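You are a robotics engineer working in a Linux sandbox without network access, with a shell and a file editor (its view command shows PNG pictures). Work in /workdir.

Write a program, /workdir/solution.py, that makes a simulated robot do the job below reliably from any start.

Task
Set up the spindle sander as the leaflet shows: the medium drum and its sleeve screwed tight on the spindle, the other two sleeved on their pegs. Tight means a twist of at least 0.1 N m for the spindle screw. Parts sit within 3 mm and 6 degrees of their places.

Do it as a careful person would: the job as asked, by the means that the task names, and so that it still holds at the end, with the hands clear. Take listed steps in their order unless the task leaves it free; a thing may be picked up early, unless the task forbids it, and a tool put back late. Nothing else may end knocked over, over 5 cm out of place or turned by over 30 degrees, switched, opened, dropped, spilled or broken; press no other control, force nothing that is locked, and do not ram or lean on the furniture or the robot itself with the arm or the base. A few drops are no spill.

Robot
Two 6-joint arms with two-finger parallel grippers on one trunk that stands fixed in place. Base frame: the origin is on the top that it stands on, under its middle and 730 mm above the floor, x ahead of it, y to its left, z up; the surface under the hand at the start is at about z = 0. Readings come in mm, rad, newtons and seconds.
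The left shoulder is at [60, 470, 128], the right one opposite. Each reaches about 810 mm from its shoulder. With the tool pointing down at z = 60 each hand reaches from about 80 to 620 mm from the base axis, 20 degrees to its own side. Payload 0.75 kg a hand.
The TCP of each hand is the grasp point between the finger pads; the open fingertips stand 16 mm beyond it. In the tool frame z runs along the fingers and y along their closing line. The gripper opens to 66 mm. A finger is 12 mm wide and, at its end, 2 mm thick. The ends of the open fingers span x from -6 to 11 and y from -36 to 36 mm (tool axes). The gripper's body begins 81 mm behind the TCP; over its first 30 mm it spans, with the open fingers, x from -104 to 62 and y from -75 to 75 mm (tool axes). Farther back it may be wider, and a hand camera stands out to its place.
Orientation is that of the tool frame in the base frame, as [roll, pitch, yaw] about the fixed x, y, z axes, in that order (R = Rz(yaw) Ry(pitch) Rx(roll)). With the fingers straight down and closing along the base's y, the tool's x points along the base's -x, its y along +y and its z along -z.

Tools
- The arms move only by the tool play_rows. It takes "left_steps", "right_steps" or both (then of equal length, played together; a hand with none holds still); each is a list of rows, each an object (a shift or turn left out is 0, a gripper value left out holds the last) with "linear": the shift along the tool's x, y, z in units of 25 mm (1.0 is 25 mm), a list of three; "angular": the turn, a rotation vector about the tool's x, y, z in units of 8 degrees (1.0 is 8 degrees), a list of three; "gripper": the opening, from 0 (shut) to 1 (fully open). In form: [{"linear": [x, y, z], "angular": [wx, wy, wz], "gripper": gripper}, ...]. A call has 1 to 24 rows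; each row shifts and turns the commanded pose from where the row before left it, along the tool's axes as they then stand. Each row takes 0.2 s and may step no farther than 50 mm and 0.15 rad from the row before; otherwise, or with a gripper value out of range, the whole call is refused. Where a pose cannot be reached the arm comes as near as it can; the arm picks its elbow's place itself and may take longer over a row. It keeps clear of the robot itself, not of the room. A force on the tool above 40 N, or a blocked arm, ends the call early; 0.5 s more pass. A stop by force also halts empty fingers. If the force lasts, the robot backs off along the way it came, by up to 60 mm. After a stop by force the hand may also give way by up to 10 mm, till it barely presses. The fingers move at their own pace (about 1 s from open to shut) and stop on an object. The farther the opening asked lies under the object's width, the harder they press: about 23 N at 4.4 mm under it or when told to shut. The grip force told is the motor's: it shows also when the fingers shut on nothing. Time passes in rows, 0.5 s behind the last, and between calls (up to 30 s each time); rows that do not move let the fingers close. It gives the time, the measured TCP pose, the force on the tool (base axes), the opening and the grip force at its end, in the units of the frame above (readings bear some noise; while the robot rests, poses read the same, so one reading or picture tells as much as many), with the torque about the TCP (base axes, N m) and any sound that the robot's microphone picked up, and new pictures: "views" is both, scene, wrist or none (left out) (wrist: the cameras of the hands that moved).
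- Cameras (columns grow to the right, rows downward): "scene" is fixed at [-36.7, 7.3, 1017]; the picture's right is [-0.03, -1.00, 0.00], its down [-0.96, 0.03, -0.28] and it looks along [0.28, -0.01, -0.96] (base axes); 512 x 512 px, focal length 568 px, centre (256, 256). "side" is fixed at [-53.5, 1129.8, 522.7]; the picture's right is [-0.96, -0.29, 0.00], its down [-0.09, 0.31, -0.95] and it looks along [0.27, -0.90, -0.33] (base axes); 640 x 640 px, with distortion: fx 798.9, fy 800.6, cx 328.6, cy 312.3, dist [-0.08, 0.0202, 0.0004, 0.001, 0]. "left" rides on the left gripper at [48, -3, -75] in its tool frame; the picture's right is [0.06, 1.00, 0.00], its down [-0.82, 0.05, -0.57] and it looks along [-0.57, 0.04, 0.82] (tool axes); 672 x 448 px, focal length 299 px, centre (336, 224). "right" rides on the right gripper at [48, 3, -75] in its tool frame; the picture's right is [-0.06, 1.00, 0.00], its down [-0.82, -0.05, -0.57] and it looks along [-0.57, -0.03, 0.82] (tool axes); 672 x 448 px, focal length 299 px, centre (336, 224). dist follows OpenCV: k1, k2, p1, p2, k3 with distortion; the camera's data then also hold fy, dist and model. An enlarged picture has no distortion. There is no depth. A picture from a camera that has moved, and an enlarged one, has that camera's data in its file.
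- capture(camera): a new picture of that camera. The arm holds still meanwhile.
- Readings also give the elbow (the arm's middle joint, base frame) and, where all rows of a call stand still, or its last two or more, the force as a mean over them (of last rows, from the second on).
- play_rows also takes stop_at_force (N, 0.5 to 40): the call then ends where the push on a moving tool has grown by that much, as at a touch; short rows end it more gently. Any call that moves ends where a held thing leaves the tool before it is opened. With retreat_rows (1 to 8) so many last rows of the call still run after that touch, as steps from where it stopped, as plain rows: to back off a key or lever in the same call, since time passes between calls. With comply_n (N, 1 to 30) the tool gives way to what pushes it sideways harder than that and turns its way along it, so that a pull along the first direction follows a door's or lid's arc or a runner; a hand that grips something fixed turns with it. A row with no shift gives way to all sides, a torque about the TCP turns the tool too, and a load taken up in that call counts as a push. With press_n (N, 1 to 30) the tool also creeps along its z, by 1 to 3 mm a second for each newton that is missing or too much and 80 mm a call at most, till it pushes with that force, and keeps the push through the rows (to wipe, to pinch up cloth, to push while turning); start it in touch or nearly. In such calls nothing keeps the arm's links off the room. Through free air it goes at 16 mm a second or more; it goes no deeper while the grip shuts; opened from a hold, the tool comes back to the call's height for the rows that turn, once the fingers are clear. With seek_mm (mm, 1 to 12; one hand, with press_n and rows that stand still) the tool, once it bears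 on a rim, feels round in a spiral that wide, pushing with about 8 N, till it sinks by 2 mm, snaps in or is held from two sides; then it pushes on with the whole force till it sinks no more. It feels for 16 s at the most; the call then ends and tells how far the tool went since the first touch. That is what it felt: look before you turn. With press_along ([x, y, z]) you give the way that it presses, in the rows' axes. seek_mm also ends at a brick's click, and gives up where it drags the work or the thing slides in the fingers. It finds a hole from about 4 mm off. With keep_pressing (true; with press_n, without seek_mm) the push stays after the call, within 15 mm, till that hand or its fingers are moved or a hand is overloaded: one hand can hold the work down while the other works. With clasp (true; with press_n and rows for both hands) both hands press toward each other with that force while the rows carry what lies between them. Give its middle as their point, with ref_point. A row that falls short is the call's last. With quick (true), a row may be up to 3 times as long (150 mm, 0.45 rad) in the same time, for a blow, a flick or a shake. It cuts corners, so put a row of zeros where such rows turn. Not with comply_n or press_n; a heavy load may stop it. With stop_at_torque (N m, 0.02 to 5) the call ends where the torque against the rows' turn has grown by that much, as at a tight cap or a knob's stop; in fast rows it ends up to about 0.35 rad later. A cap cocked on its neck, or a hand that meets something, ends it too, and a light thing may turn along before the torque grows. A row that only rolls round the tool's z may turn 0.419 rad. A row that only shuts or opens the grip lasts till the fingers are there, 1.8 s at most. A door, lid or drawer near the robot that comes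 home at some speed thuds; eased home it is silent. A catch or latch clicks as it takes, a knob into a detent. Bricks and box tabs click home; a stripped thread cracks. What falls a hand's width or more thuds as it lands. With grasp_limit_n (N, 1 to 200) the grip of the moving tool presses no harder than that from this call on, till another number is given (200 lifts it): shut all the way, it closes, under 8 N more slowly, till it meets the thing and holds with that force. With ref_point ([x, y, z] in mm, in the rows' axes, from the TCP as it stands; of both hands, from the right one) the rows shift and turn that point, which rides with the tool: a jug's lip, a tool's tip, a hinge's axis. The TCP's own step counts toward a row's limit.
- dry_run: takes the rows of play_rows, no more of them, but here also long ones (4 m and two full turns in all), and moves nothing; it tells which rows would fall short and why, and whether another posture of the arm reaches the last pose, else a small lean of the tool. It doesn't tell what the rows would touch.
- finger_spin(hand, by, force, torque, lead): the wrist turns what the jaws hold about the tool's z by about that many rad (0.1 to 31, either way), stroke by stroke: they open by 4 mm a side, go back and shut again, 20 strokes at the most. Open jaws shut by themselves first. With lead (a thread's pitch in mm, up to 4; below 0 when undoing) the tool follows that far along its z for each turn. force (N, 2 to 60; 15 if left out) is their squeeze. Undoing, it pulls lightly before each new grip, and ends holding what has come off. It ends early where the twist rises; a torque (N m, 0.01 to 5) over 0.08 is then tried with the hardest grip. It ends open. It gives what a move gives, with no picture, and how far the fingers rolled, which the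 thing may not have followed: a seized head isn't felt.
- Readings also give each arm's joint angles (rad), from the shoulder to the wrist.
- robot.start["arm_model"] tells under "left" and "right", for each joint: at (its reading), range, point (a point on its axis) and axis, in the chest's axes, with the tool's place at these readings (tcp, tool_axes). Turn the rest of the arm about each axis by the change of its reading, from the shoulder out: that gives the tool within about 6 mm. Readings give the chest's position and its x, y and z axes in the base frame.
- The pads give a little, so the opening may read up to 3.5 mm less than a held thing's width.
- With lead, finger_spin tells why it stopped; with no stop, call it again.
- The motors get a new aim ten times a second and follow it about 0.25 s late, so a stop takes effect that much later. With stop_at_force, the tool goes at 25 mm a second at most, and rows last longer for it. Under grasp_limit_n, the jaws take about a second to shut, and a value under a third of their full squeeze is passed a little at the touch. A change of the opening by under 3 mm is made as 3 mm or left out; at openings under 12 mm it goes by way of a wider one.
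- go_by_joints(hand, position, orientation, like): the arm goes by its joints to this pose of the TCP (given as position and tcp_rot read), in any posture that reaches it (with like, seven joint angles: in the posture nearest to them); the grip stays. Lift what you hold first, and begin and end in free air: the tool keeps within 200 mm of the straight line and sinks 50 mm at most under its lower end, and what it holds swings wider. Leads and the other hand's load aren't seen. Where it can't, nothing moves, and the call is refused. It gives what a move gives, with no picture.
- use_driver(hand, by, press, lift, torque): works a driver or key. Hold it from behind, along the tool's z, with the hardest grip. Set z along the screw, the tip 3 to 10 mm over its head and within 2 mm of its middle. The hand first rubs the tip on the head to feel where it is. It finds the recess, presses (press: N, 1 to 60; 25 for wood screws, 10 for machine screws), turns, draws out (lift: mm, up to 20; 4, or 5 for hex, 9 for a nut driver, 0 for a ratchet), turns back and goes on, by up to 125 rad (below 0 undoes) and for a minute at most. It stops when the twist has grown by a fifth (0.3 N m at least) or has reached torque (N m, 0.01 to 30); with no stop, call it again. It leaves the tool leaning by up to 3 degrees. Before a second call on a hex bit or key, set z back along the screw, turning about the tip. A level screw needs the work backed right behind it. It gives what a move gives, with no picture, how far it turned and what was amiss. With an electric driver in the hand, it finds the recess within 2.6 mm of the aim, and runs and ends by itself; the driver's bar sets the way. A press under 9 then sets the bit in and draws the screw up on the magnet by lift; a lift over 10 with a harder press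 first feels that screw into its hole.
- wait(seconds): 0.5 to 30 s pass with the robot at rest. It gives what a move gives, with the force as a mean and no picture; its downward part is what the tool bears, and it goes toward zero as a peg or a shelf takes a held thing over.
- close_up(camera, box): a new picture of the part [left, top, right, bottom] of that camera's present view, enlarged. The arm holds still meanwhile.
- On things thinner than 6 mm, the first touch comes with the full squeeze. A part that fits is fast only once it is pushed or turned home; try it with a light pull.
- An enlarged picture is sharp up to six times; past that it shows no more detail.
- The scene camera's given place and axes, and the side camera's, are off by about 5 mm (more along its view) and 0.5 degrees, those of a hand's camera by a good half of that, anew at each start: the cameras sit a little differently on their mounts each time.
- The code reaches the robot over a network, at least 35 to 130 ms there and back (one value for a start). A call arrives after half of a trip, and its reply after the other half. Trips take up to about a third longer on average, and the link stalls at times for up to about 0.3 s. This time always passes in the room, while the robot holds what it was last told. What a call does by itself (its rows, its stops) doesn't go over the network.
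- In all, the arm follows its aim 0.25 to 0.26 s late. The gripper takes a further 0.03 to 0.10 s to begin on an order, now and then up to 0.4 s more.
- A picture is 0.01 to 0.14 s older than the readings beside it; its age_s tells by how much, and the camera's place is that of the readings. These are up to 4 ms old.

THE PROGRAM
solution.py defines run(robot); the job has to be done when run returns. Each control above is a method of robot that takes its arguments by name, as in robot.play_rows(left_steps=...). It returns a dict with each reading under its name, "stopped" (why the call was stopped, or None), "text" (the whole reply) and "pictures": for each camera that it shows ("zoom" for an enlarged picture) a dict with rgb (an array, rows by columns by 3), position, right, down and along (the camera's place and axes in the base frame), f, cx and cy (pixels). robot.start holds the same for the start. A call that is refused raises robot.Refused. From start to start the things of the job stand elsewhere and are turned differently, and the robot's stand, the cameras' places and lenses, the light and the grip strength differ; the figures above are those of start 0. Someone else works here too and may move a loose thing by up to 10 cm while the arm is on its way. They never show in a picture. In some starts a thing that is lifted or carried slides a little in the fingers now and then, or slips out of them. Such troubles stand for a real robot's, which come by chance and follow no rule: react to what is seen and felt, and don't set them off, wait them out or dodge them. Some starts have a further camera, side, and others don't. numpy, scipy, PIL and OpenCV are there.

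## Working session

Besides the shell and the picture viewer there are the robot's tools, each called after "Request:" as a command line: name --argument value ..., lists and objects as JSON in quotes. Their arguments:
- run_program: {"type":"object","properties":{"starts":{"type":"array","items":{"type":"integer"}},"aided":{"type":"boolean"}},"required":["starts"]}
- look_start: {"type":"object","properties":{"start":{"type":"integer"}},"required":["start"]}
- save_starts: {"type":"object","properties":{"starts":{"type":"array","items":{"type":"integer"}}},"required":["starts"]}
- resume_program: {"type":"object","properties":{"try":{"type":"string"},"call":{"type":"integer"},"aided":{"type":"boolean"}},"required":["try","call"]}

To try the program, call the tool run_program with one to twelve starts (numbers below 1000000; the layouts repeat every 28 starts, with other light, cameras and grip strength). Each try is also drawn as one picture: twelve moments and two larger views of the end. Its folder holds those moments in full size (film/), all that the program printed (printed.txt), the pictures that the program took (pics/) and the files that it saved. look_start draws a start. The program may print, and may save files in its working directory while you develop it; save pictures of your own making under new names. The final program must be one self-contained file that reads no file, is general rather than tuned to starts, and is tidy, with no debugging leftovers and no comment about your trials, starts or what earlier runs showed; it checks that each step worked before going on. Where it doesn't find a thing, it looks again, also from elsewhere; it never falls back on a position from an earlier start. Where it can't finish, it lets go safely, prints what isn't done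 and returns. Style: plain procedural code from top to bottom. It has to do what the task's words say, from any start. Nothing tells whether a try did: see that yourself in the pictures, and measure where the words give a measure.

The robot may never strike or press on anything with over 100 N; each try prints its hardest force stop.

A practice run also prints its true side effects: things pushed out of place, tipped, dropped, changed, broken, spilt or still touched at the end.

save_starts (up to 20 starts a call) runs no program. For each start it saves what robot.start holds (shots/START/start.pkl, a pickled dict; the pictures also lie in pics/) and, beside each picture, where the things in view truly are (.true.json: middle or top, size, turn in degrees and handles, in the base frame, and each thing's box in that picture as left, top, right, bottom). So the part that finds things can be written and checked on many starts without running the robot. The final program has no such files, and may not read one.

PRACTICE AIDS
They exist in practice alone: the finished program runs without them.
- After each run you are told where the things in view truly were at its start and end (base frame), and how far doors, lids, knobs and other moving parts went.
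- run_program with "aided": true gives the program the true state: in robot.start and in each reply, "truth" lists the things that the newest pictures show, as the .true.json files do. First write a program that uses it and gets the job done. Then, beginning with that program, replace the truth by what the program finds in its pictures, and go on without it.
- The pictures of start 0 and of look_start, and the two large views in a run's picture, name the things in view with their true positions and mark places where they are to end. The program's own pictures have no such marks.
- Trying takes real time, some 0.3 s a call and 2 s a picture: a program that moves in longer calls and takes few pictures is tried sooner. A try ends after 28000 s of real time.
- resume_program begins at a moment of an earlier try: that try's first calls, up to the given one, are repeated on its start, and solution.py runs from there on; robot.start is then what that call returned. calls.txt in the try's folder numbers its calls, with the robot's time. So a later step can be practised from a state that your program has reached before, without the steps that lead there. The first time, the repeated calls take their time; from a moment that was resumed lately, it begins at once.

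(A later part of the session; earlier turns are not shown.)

View /workdir/v/m.png

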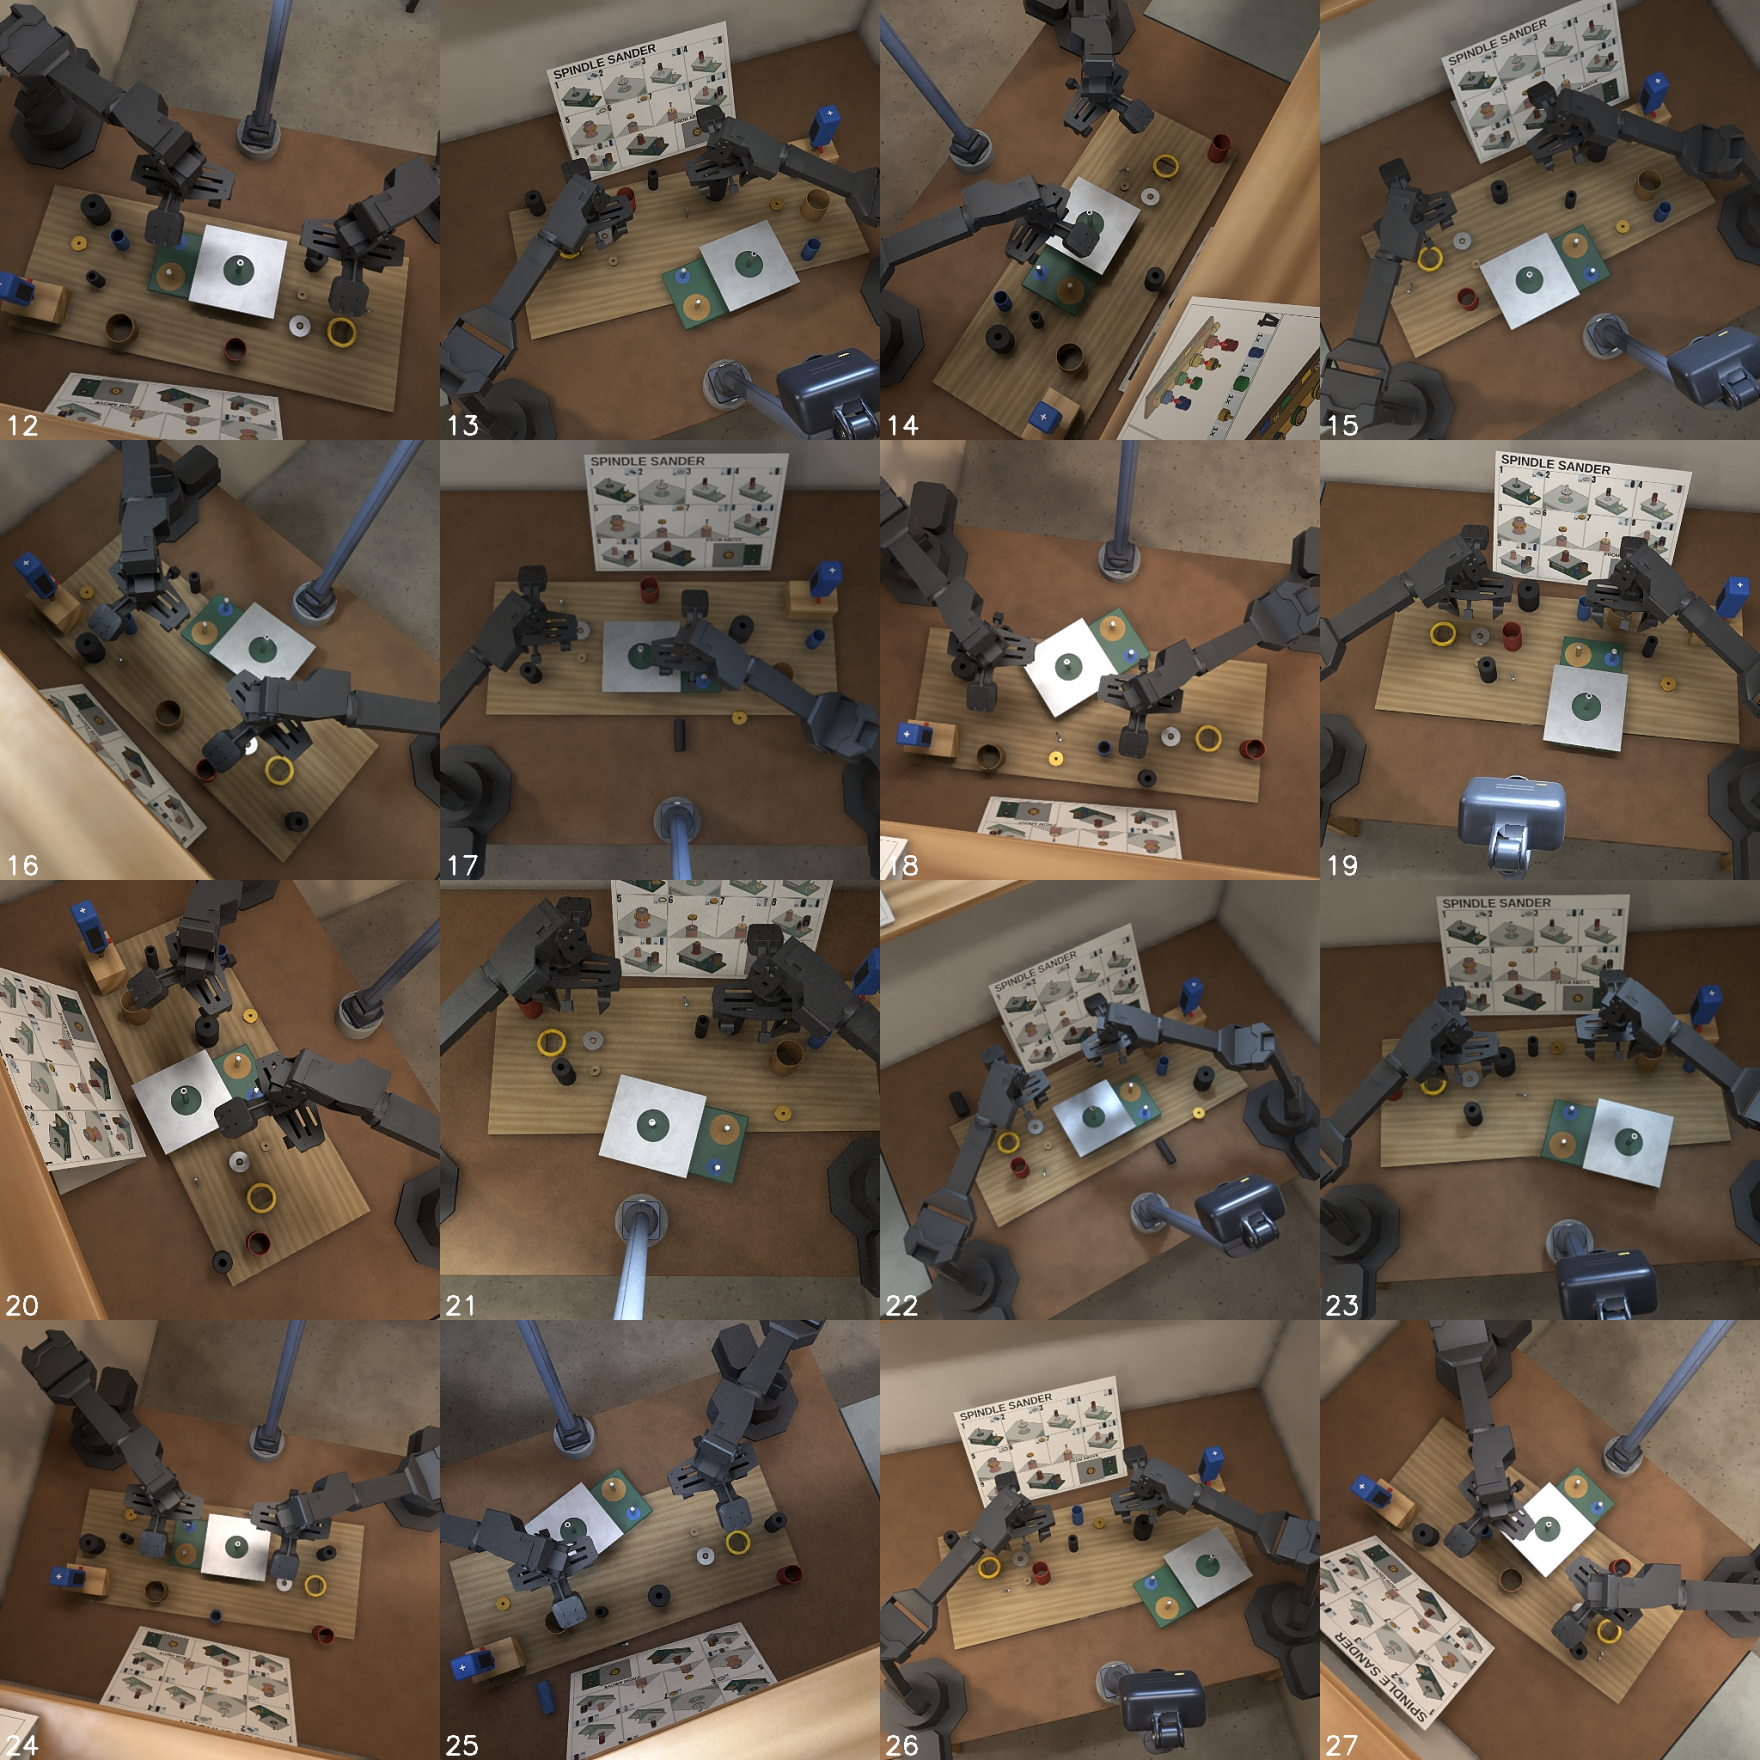

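Request:
run_program --starts '[2]'

```text
start 2: the program ran to its end; ended at 1 s after 7 calls; force stops 0; side effects: none; picture: runs/003_start2/film.png
truly, at the start (base frame, mm): spindle sander middle [208.0, 17.0, 80.0], turned 96.0 degrees; bottom washer middle [368.0, 205.0, 23.0], turned -85.0 degrees; medium rubber drum middle [288.0, 362.0, 47.0], turned 85.0 degrees; medium sanding sleeve middle [533.0, 383.0, 21.0], turned -87.0 degrees; small rubber drum middle [478.0, 116.0, 47.0], turned -100.0 degrees; small sanding sleeve middle [274.0, -272.0, 47.0], turned -48.0 degrees; large rubber drum middle [466.0, -74.0, 47.0], turned 118.0 degrees; large sanding sleeve middle [451.0, 13.0, 47.0], turned -38.0 degrees; throat ring middle [356.0, 289.0, 26.0], turned -85.0 degrees; clamp disc middle [369.0, -177.0, 17.0], turned 121.0 degrees; spindle screw middle [212.0, 220.0, 16.0], turned 129.0 degrees; electric cross screwdriver middle [474.0, -318.0, 171.0], turned -85.0 degrees; way bar (green end pushed in: it drives in; red: o middle [469.0, -318.0, 120.0], slid to 5.0 (shut -5.0, open 5.0); electric cross screwdriver shaft middle [475.0, -318.0, 67.0], turned to -0.0 degrees (shut 0.0, open 360.0); tool block middle [475.0, -318.0, 47.0], turned -85.0 degrees; spindle sander board middle [348.0, 13.0, 12.0], turned -85.0 degrees
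truly, at the end (base frame, mm): spindle sander middle [208.0, 17.0, 80.0], turned 96.0 degrees; bottom washer middle [368.0, 205.0, 23.0], turned -85.0 degrees; medium rubber drum middle [288.0, 362.0, 47.0], turned 85.0 degrees; medium sanding sleeve middle [533.0, 383.0, 21.0], turned -87.0 degrees; small rubber drum middle [478.0, 116.0, 47.0], turned -100.0 degrees; small sanding sleeve middle [274.0, -272.0, 47.0], turned -48.0 degrees; large rubber drum middle [466.0, -74.0, 47.0], turned 118.0 degrees; large sanding sleeve middle [451.0, 13.0, 47.0], turned -38.0 degrees; throat ring middle [356.0, 289.0, 26.0], turned -85.0 degrees; clamp disc middle [369.0, -177.0, 17.0], turned 121.0 degrees; spindle screw middle [212.0, 220.0, 16.0], turned 129.0 degrees; electric cross screwdriver middle [474.0, -318.0, 171.0], turned -85.0 degrees; way bar (green end pushed in: it drives in; red: o middle [469.0, -318.0, 120.0], slid to 5.0 (shut -5.0, open 5.0); electric cross screwdriver shaft middle [475.0, -318.0, 67.0], turned to -0.0 degrees (shut 0.0, open 360.0); tool block middle [475.0, -318.0, 47.0], turned -85.0 degrees; spindle sander board middle [348.0, 13.0, 12.0], turned -85.0 degrees
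truly, parts that move: way bar (green end pushed in: it drives in; red: o slides from -5 (shut) to 5 (open) mm: 5 at the start, 5 to 5 on the way, 5 at the end; electric cross screwdriver shaft turns from 0 (shut) to 360 (open) degrees: -0 at the start, -0 to -0 on the way, -0 at the end
2.84 times; it has an f, cx and cy of its own
{'position': array([-8.0000e-01,  1.7000e+00,  1.1356e+03]), 'right': array([-0.1591, -0.9873,  0.    ]), 'down': array([-0.9523,  0.1534, -0.2638]), 'along': array([ 0.2605, -0.042 , -0.9646]), 'f': 1221.3, 'cx': 358.4, 'cy': 657.1, 'age_s': 0.071, 'rgb': (512, 512, 3)}
['Refused', '__class__', '__delattr__', '__dict__', '__dir__', '__doc__', '__eq__', '__firstlineno__', '__format__', '__ge__', '__getattr__', '__getattribute__', '__getstate__', '__gt__', '__hash__', '__init__', '__init_subclass__', '__le__', '__lt__', '__module__', '__ne__', '__new__', '__reduce__', '__reduce_ex__', '__repr__', '__setattr__', '__sizeof__', '__static_attributes__', '__str__', '__subclasshook__', '__weakref__', '_answer', '_n', 'start']
```

```bash
cd /workdir; ls -R runs/003_start2; cat runs/003_start2/calls.txt; cat > m.py <<'E'
import sys,cv2,numpy as np
# usage: m.py ncols size files...
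n=int(sys.argv[1]); w=int(sys.argv[2]); fs=sys.argv[3:]
ims=[cv2.imread(f) for f in fs]
ims=[cv2.resize(i,(w,int(round(w*i.shape[0]/i.shape[1]))),interpolation=cv2.INTER_AREA if w<i.shape[1] else cv2.INTER_CUBIC) for i in ims]
for i,f in zip(ims,fs): cv2.putText(i,f.split('/')[-1][:-4],(3,14),0,0.5,(0,255,0),1)
rows=[]
for r in range(0,len(ims),n):
    g=ims[r:r+n]; h=max(i.shape[0] for i in g)
    g=[np.pad(i,((0,h-i.shape[0]),(0,0),(0,0))) for i in g]
    row=np.hstack(g); row=np.pad(row,((0,0),(0,n*w-row.shape[1]),(0,0))); rows.append(row)
cv2.imwrite('v/m.png',np.vstack(rows))
E
python3 m.py 2 800 runs/003_start2/pics/00[2-5]_zoom.png
```

```text
runs/003_start2:
calls.txt
film
film.png
pics
printed.txt
solution.py

runs/003_start2/film:
00_0s.png
01_0s.png
02_0s.png
03_0s.png
04_0s.png
05_0s.png
06_1s.png
07_1s.png
08_1s.png
09_1s.png
10_1s.png
11_1s.png

runs/003_start2/pics:
000_left.json
000_left.png
000_right.json
000_right.png
000_scene.json
000_scene.png
000_side.json
000_side.png
001_zoom.json
001_zoom.png
002_zoom.json
002_zoom.png
003_zoom.json
003_zoom.png
004_zoom.json
004_zoom.png
005_zoom.json
005_zoom.png
006_zoom.json
006_zoom.png
007_zoom.json
007_zoom.png
1 0.1 s close_up
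2 0.3 s close_up
3 0.5 s close_up
4 0.6 s close_up
5 0.8 s close_up
6 1.0 s close_up
7 1.2 s close_up
```

View /workdir/v/m.png

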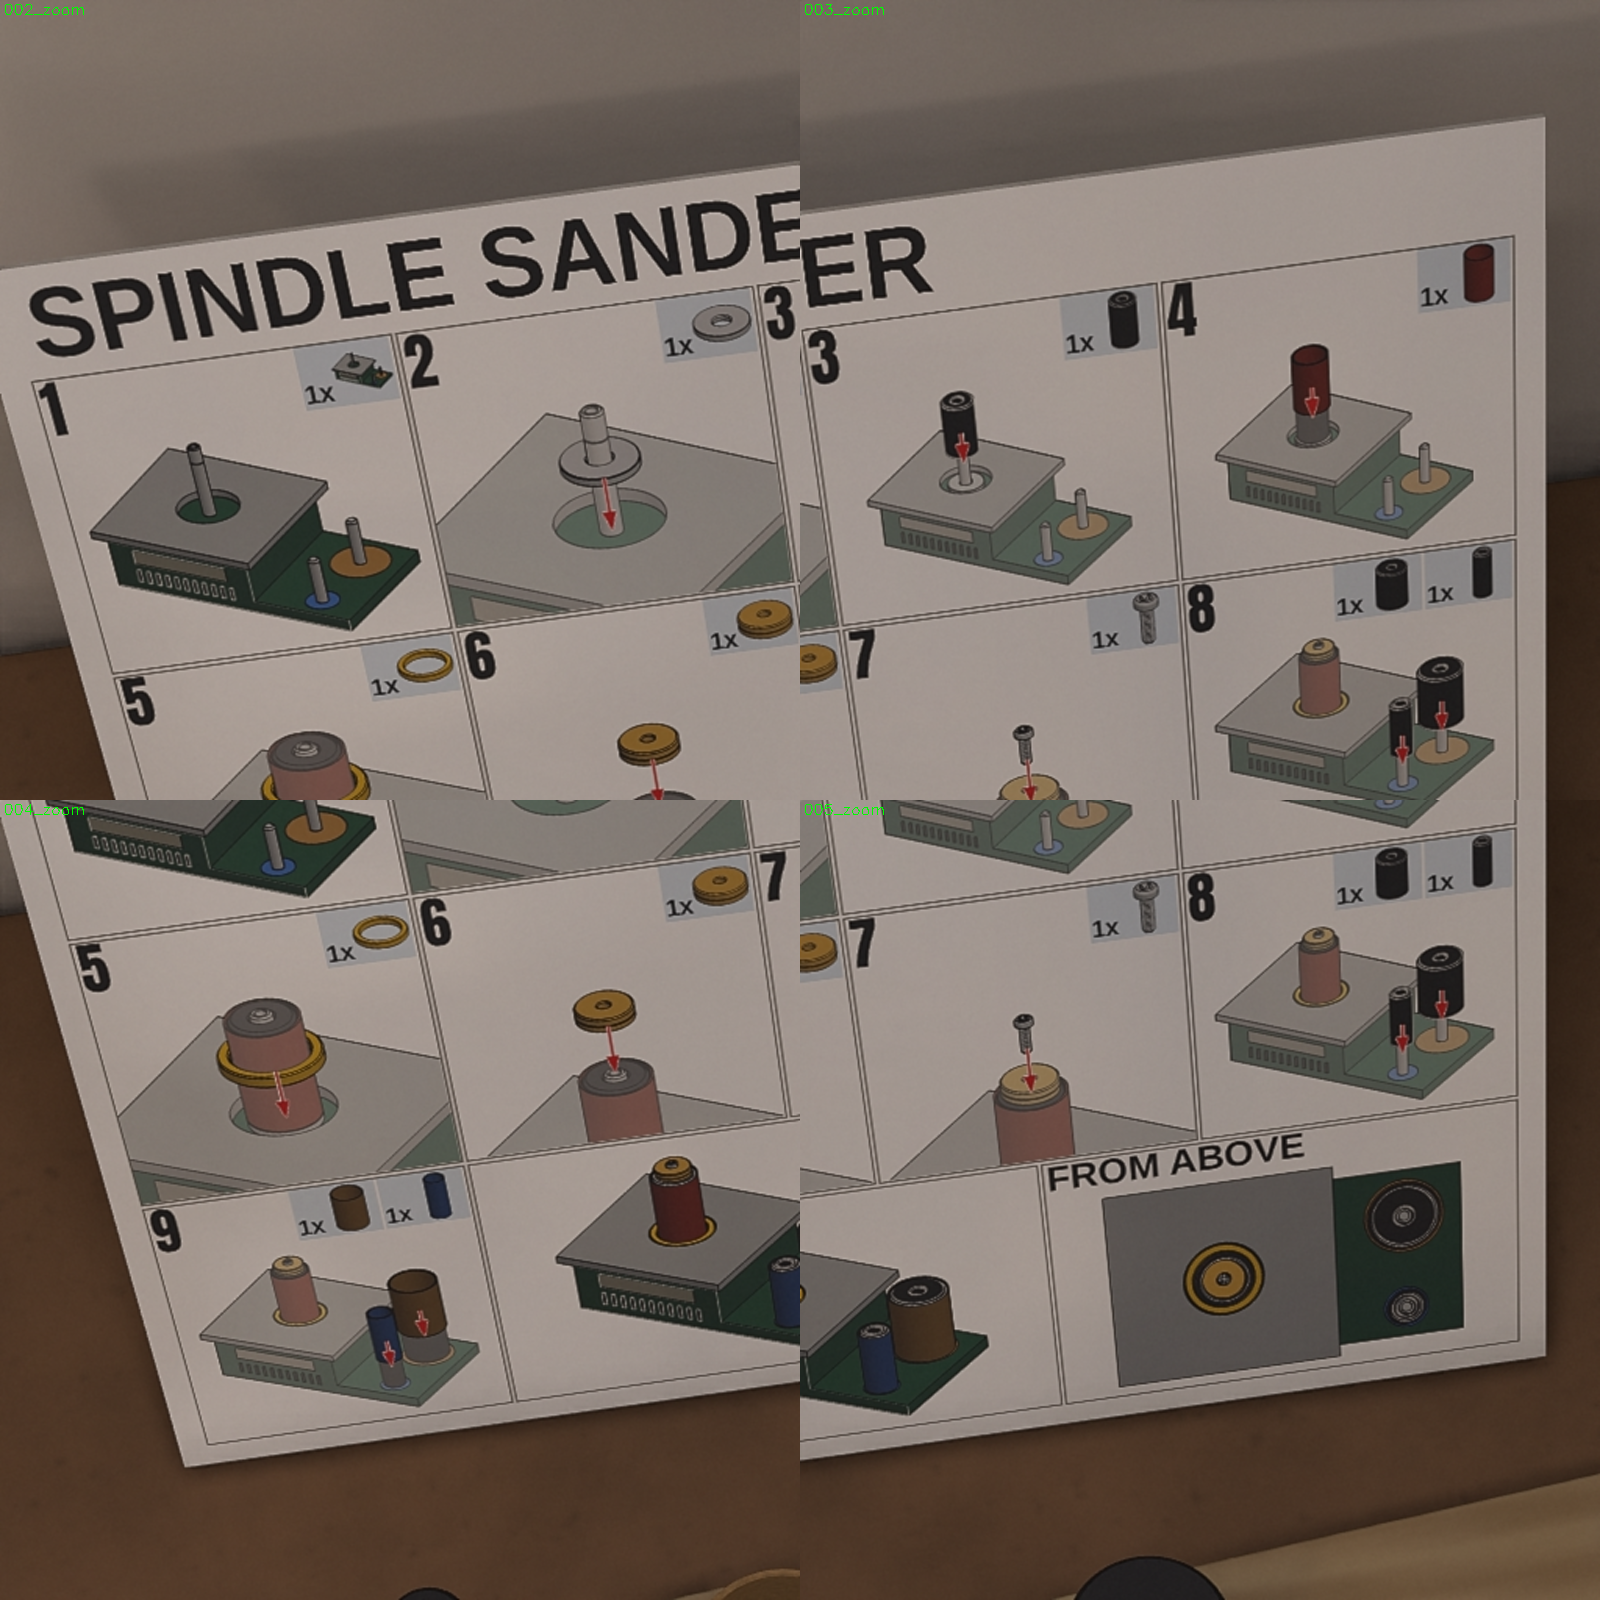

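```bash
cd /workdir; python3 m.py 2 700 runs/003_start2/pics/00[6-7]_zoom.png
```

```text
(no output)
```

View /workdir/v/m.png

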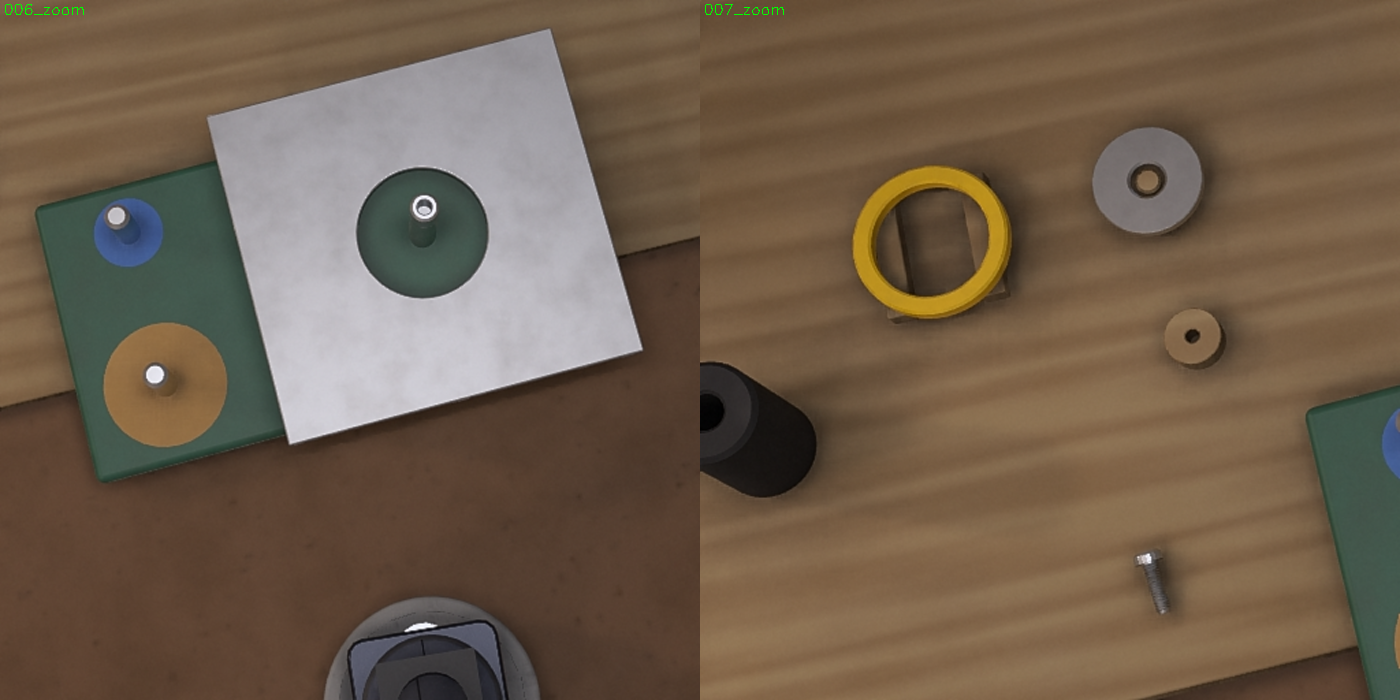

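View /workdir/runs/003_start2/film.png

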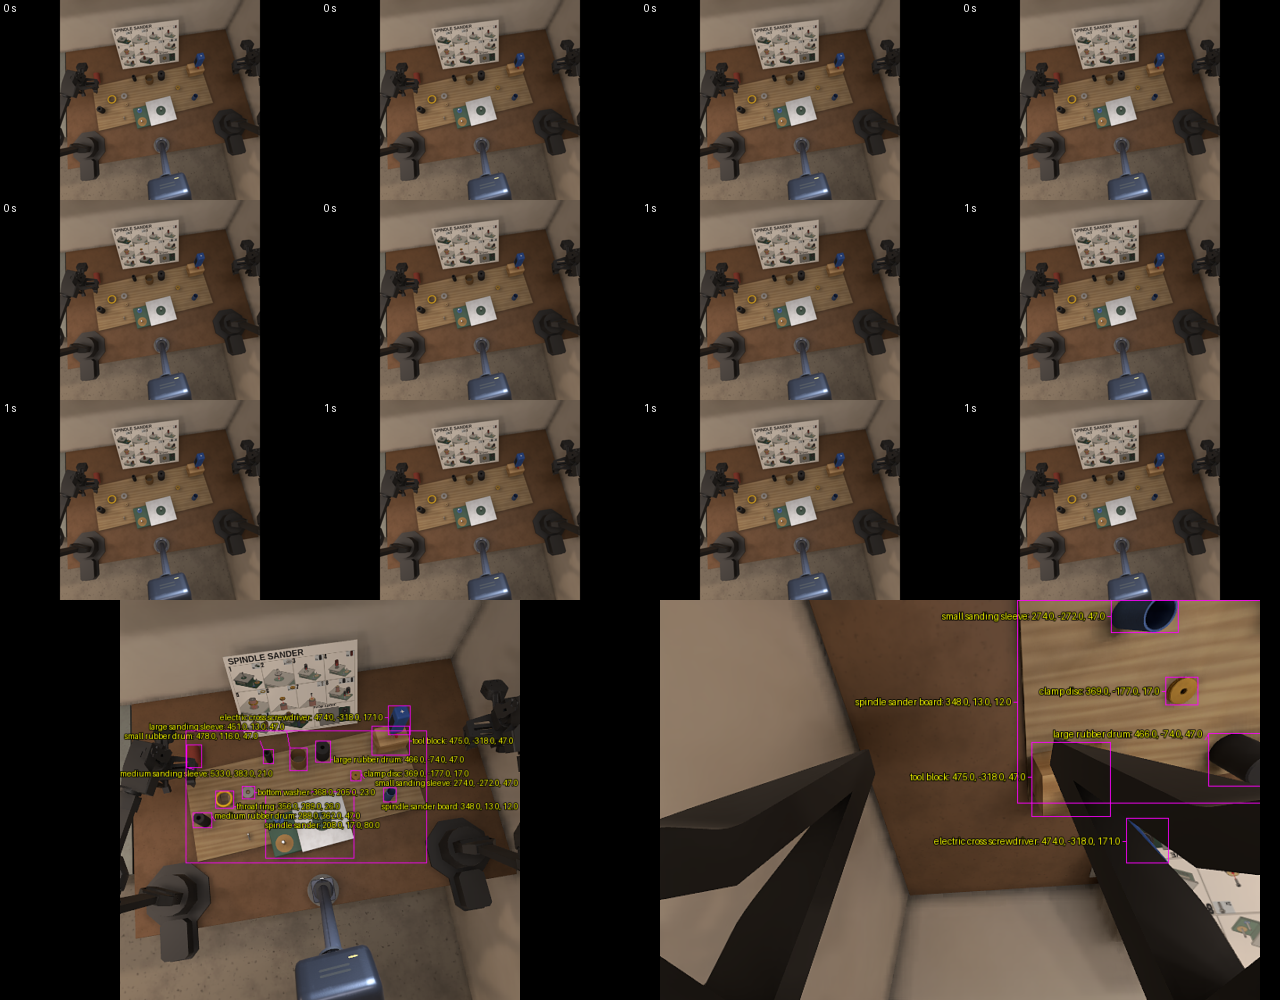

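```bash
cd /workdir; cat > solution.py <<'E'
import numpy as np, cv2, pickle, time
from scipy.spatial.transform import Rotation as Rot
np.set_printoptions(precision=2,suppress=True,linewidth=150)
def pose(r,h): return Rot.from_euler('xyz',r[h+'_tcp_rot']).as_matrix(), np.array(r[h+'_position'],float)
def down(yaw,lean=0):
    return Rot.from_euler('z',yaw,degrees=True).as_matrix()@np.diag([-1.,1,-1])@Rot.from_euler('y',-lean,degrees=True).as_matrix()
def run(robot):
    cmd={h:pose(robot.start,h) for h in('left','right')}
    log=[]
    def go(h,R,p,g=None,step=30,**kw):
        R0,p0=cmd[h]; p=np.array(p,float)
        w=Rot.from_matrix(R0.T@R).as_rotvec()
        n=max(1,int(np.ceil(max(np.linalg.norm(p-p0)/step,np.linalg.norm(w)/0.12))))
        rows=[]
        for i in range(n):
            Ri=R0@Rot.from_rotvec(w*i/n).as_matrix()
            row={'linear':list(Ri.T@(p-p0)/n/25),'angular':list(np.degrees(w)/n/8)}
            if g is not None: row['gripper']=g
            rows.append(row)
        t=time.time()
        for i in range(0,n,24):
            r=robot.play_rows(**{h+'_steps':rows[i:i+24]},**kw)
        cmd[h]=(R,p)
        Rm,pm=pose(r,h)
        print(h,'t',r['t'],'real %.2f'%(time.time()-t),'cmd',p,'err',pm-p,'rot',np.degrees(Rot.from_matrix(Rm@R.T).as_rotvec()),'F',r[h+'_wrist_force'],r[h+'_torque'],r['stopped'])
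        log.append((h,R,p,r))
        return r
    r=go('left',cmd['left'][0],cmd['left'][1]); print(r['text']); print({k:v for k,v in r.items() if k not in('text','pictures')})
    go('right',down(0),[300,-350,300])
    go('left',down(-60),[270,100,260])
    for d in [0,0,1,2,3,4,5,6,7,8,7,6,5,4,3,2,1,0,-1,-2]:
        go('left',down(-60),[270+d,100,260])
    for d in [0,1,2,3,4,6,8,10,12,10,8,6,4,2,0,-2,-4]:
        go('left',down(-60),[270,100,260+d])
    for yaw,p in [(-60,[280,20,260]),(-60,[280,20,200]),(0,[280,20,230]),(-120,[280,20,230]),(-90,[280,40,200]),(-60,[220,60,230]),(-60,[330,60,230])]:
        go('left',down(yaw),p,views='wrist')
    go('left',down(-60,40),[280,60,190],views='both')
    go('left',down(-60,40),[280,60,190],g=0,views='wrist')
    go('left',down(-60,40),[280,60,190],g=0.5,views='wrist')
    t=time.time(); r=robot.close_up(camera='left',box=[236,24,436,224]); print(time.time()-t, r['text'],{k:(v.shape if k=='rgb' else v) for k,v in r['pictures']['zoom'].items()})
    t=time.time(); r=robot.close_up(camera='left',box=[0,0,672,448]); print(time.time()-t, r['text'],{k:(v.shape if k=='rgb' else v) for k,v in r['pictures']['zoom'].items()})
    t=time.time(); r=robot.close_up(camera='left',box=[136,0,536,200]); print(time.time()-t, r['text'],{k:(v.shape if k=='rgb' else v) for k,v in r['pictures']['zoom'].items()})
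    t=time.time(); r=robot.capture(camera='left'); print(time.time()-t, r['text'], r.keys())
    print(robot.dry_run(left_steps=[{'linear':[0,0,-20]}])['text'])
    print(r.get('truth'))
    pickle.dump(log,open('log.pkl','wb'))
E
```

```text
(no output)
```

Request:
run_program --starts '[0]' --aided true

```text
start 0: the program ran to its end; ended at 51 s after 55 calls; force stops 0; side effects: none; picture: runs/004_start0/film.png
truly, at the start (base frame, mm): spindle sander middle [281.0, -39.0, 82.0], turned -89.0 degrees; bottom washer middle [354.0, 155.0, 23.0], turned -89.0 degrees; medium rubber drum middle [425.0, -25.0, 47.0], turned 12.0 degrees; medium sanding sleeve middle [309.0, 324.0, 47.0], turned -42.0 degrees; small rubber drum middle [164.0, -151.0, 47.0], turned 176.0 degrees; small sanding sleeve middle [293.0, -229.0, 47.0], turned 69.0 degrees; large rubber drum middle [180.0, -250.0, 47.0], turned 97.0 degrees; large sanding sleeve middle [416.0, -250.0, 47.0], turned -121.0 degrees; throat ring middle [347.0, 240.0, 26.0], turned -89.0 degrees; clamp disc middle [267.0, -320.0, 17.0], turned 31.0 degrees; spindle screw middle [266.0, 268.0, 16.0], turned 11.0 degrees; spindle sander board middle [321.0, -36.0, 12.0], turned -89.0 degrees; electric cross screwdriver middle [424.0, -374.0, 171.0], turned -89.0 degrees; way bar (green end pushed in: it drives in; red: o middle [420.0, -374.0, 120.0], slid to 5.0 (shut -5.0, open 5.0); electric cross screwdriver shaft middle [425.0, -374.0, 67.0], turned to -0.0 degrees (shut 0.0, open 360.0); tool block middle [425.0, -374.0, 47.0], turned -89.0 degrees
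truly, at the end (base frame, mm): spindle sander middle [281.0, -39.0, 82.0], turned -89.0 degrees; bottom washer middle [354.0, 155.0, 23.0], turned -89.0 degrees; medium rubber drum middle [425.0, -25.0, 47.0], turned 12.0 degrees; medium sanding sleeve middle [309.0, 324.0, 47.0], turned -42.0 degrees; small rubber drum middle [164.0, -151.0, 47.0], turned 176.0 degrees; small sanding sleeve middle [293.0, -229.0, 47.0], turned 69.0 degrees; large rubber drum middle [180.0, -250.0, 47.0], turned 97.0 degrees; large sanding sleeve middle [416.0, -250.0, 47.0], turned -121.0 degrees; throat ring middle [347.0, 240.0, 26.0], turned -89.0 degrees; clamp disc middle [267.0, -320.0, 17.0], turned 31.0 degrees; spindle screw middle [266.0, 268.0, 16.0], turned 11.0 degrees; electric cross screwdriver middle [424.0, -374.0, 171.0], turned -89.0 degrees; spindle sander board middle [321.0, -36.0, 12.0], turned -89.0 degrees; way bar (green end pushed in: it drives in; red: o middle [420.0, -374.0, 120.0], slid to 5.0 (shut -5.0, open 5.0); electric cross screwdriver shaft middle [425.0, -374.0, 67.0], turned to -0.0 degrees (shut 0.0, open 360.0); tool block middle [425.0, -374.0, 47.0], turned -89.0 degrees
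truly, parts that move: way bar (green end pushed in: it drives in; red: o slides from -5 (shut) to 5 (open) mm: 5 at the start, 5 to 5 on the way, 5 at the end; electric cross screwdriver shaft turns from 0 (shut) to 360 (open) degrees: -0 at the start, -0 to -0 on the way, -0 at the end
last pose from here; it does with the tool turned by [-0.227, -0.122, 0.0] rad about the base axes)
[{'name': 'spindle sander', 'centre': [281.0, -39.0, 82.0], 'size': [265.0, 160.0, 140.0], 'yaw': -89.0, 'tilt': 0, 'foot_top_z': [12.0, 152.0]}, {'name': 'bottom washer', 'centre': [354.0, 155.0, 23.0], 'size': [43.0, 43.0, 5.0], 'yaw': -89.0, 'tilt': 0, 'foot_top_z': [20.0, 25.0]}, {'name': 'medium rubber drum', 'centre': [425.0, -25.0, 47.0], 'size': [38.0, 38.0, 70.0], 'yaw': 12.0, 'tilt': 0, 'foot_top_z': [12.0, 82.0]}, {'name': 'medium sanding sleeve', 'centre': [309.0, 324.0, 47.0], 'size': [43.0, 43.0, 69.0], 'yaw': -42.0, 'tilt': 0, 'foot_top_z': [12.0, 81.0]}, {'name': 'small rubber drum', 'centre': [164.0, -151.0, 47.0], 'size': [25.0, 25.0, 70.0], 'yaw': 176.0, 'tilt': 0, 'foot_top_z': [12.0, 82.0]}, {'name': 'small sanding sleeve', 'centre': [293.0, -229.0, 47.0], 'size': [30.0, 30.0, 69.0], 'yaw': 69.0, 'tilt': 0, 'foot_top_z': [12.0, 81.0]}, {'name': 'large rubber drum', 'centre': [180.0, -250.0, 47.0], 'size': [51.0, 51.0, 70.0], 'yaw': 97.0, 'tilt': 0, 'foot_top_z': [12.0, 82.0]}, {'name': 'large sanding sleeve', 'centre': [416.0, -250.0, 47.0], 'size': [56.0, 56.0, 69.0], 'yaw': -121.0, 'tilt': 0, 'foot_top_z': [12.0, 81.0]}, {'name': 'throat ring', 'centre': [347.0, 240.0, 26.0], 'size': [60.0, 60.0, 8.0], 'yaw': -89.0, 'tilt': 0, 'foot_top_z': [22.0, 30.0]}, {'name': 'clamp disc', 'centre': [267.0, -320.0, 17.0], 'size': [34.0, 34.0, 9.0], 'yaw': 31.0, 'tilt': 0, 'foot_top_z':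 [12.0, 21.0]}, {'name': 'spindle screw', 'centre': [266.0, 268.0, 16.0], 'size': [11.0, 11.0, 24.0], 'yaw': 11.0, 'tilt': 81, 'foot_top_z': [8.0, 24.0]}, {'name': 'electric cross screwdriver', 'centre': [424.0, -374.0, 171.0], 'size': [42.0, 42.0, 134.0], 'yaw': -89.0, 'tilt': 0, 'foot_top_z': [104.0, 238.0]}, {'name': 'spindle sander board', 'centre': [321.0, -36.0, 12.0], 'size': [800.0, 320.0, 24.0], 'yaw': -89.0, 'tilt': 0, 'foot_top_z': [0.0, 24.0]}, {'name': 'way bar (green end pushed in: it drives in; red: o', 'centre': [420.0, -374.0, 120.0], 'moves': 'slides', 'axis': [-1.0, -0.01, -0.01], 'now': 5.0, 'shut_open': [-5.0, 5.0]}, {'name': 'electric cross screwdriver shaft', 'centre': [425.0, -374.0, 67.0], 'moves': 'turns', 'axis': [-0.01, 0.0, 1.0], 'pivot': [425.0, -374.0, 18.0], 'now': -0.0, 'shut_open': [0.0, 360.0]}, {'name': 'tool block', 'centre': [425.0, -374.0, 47.0], 'size': [105.0, 70.0, 70.0], 'yaw': -89.0, 'tilt': 0, 'foot_top_z': [12.0, 82.0]}]
```

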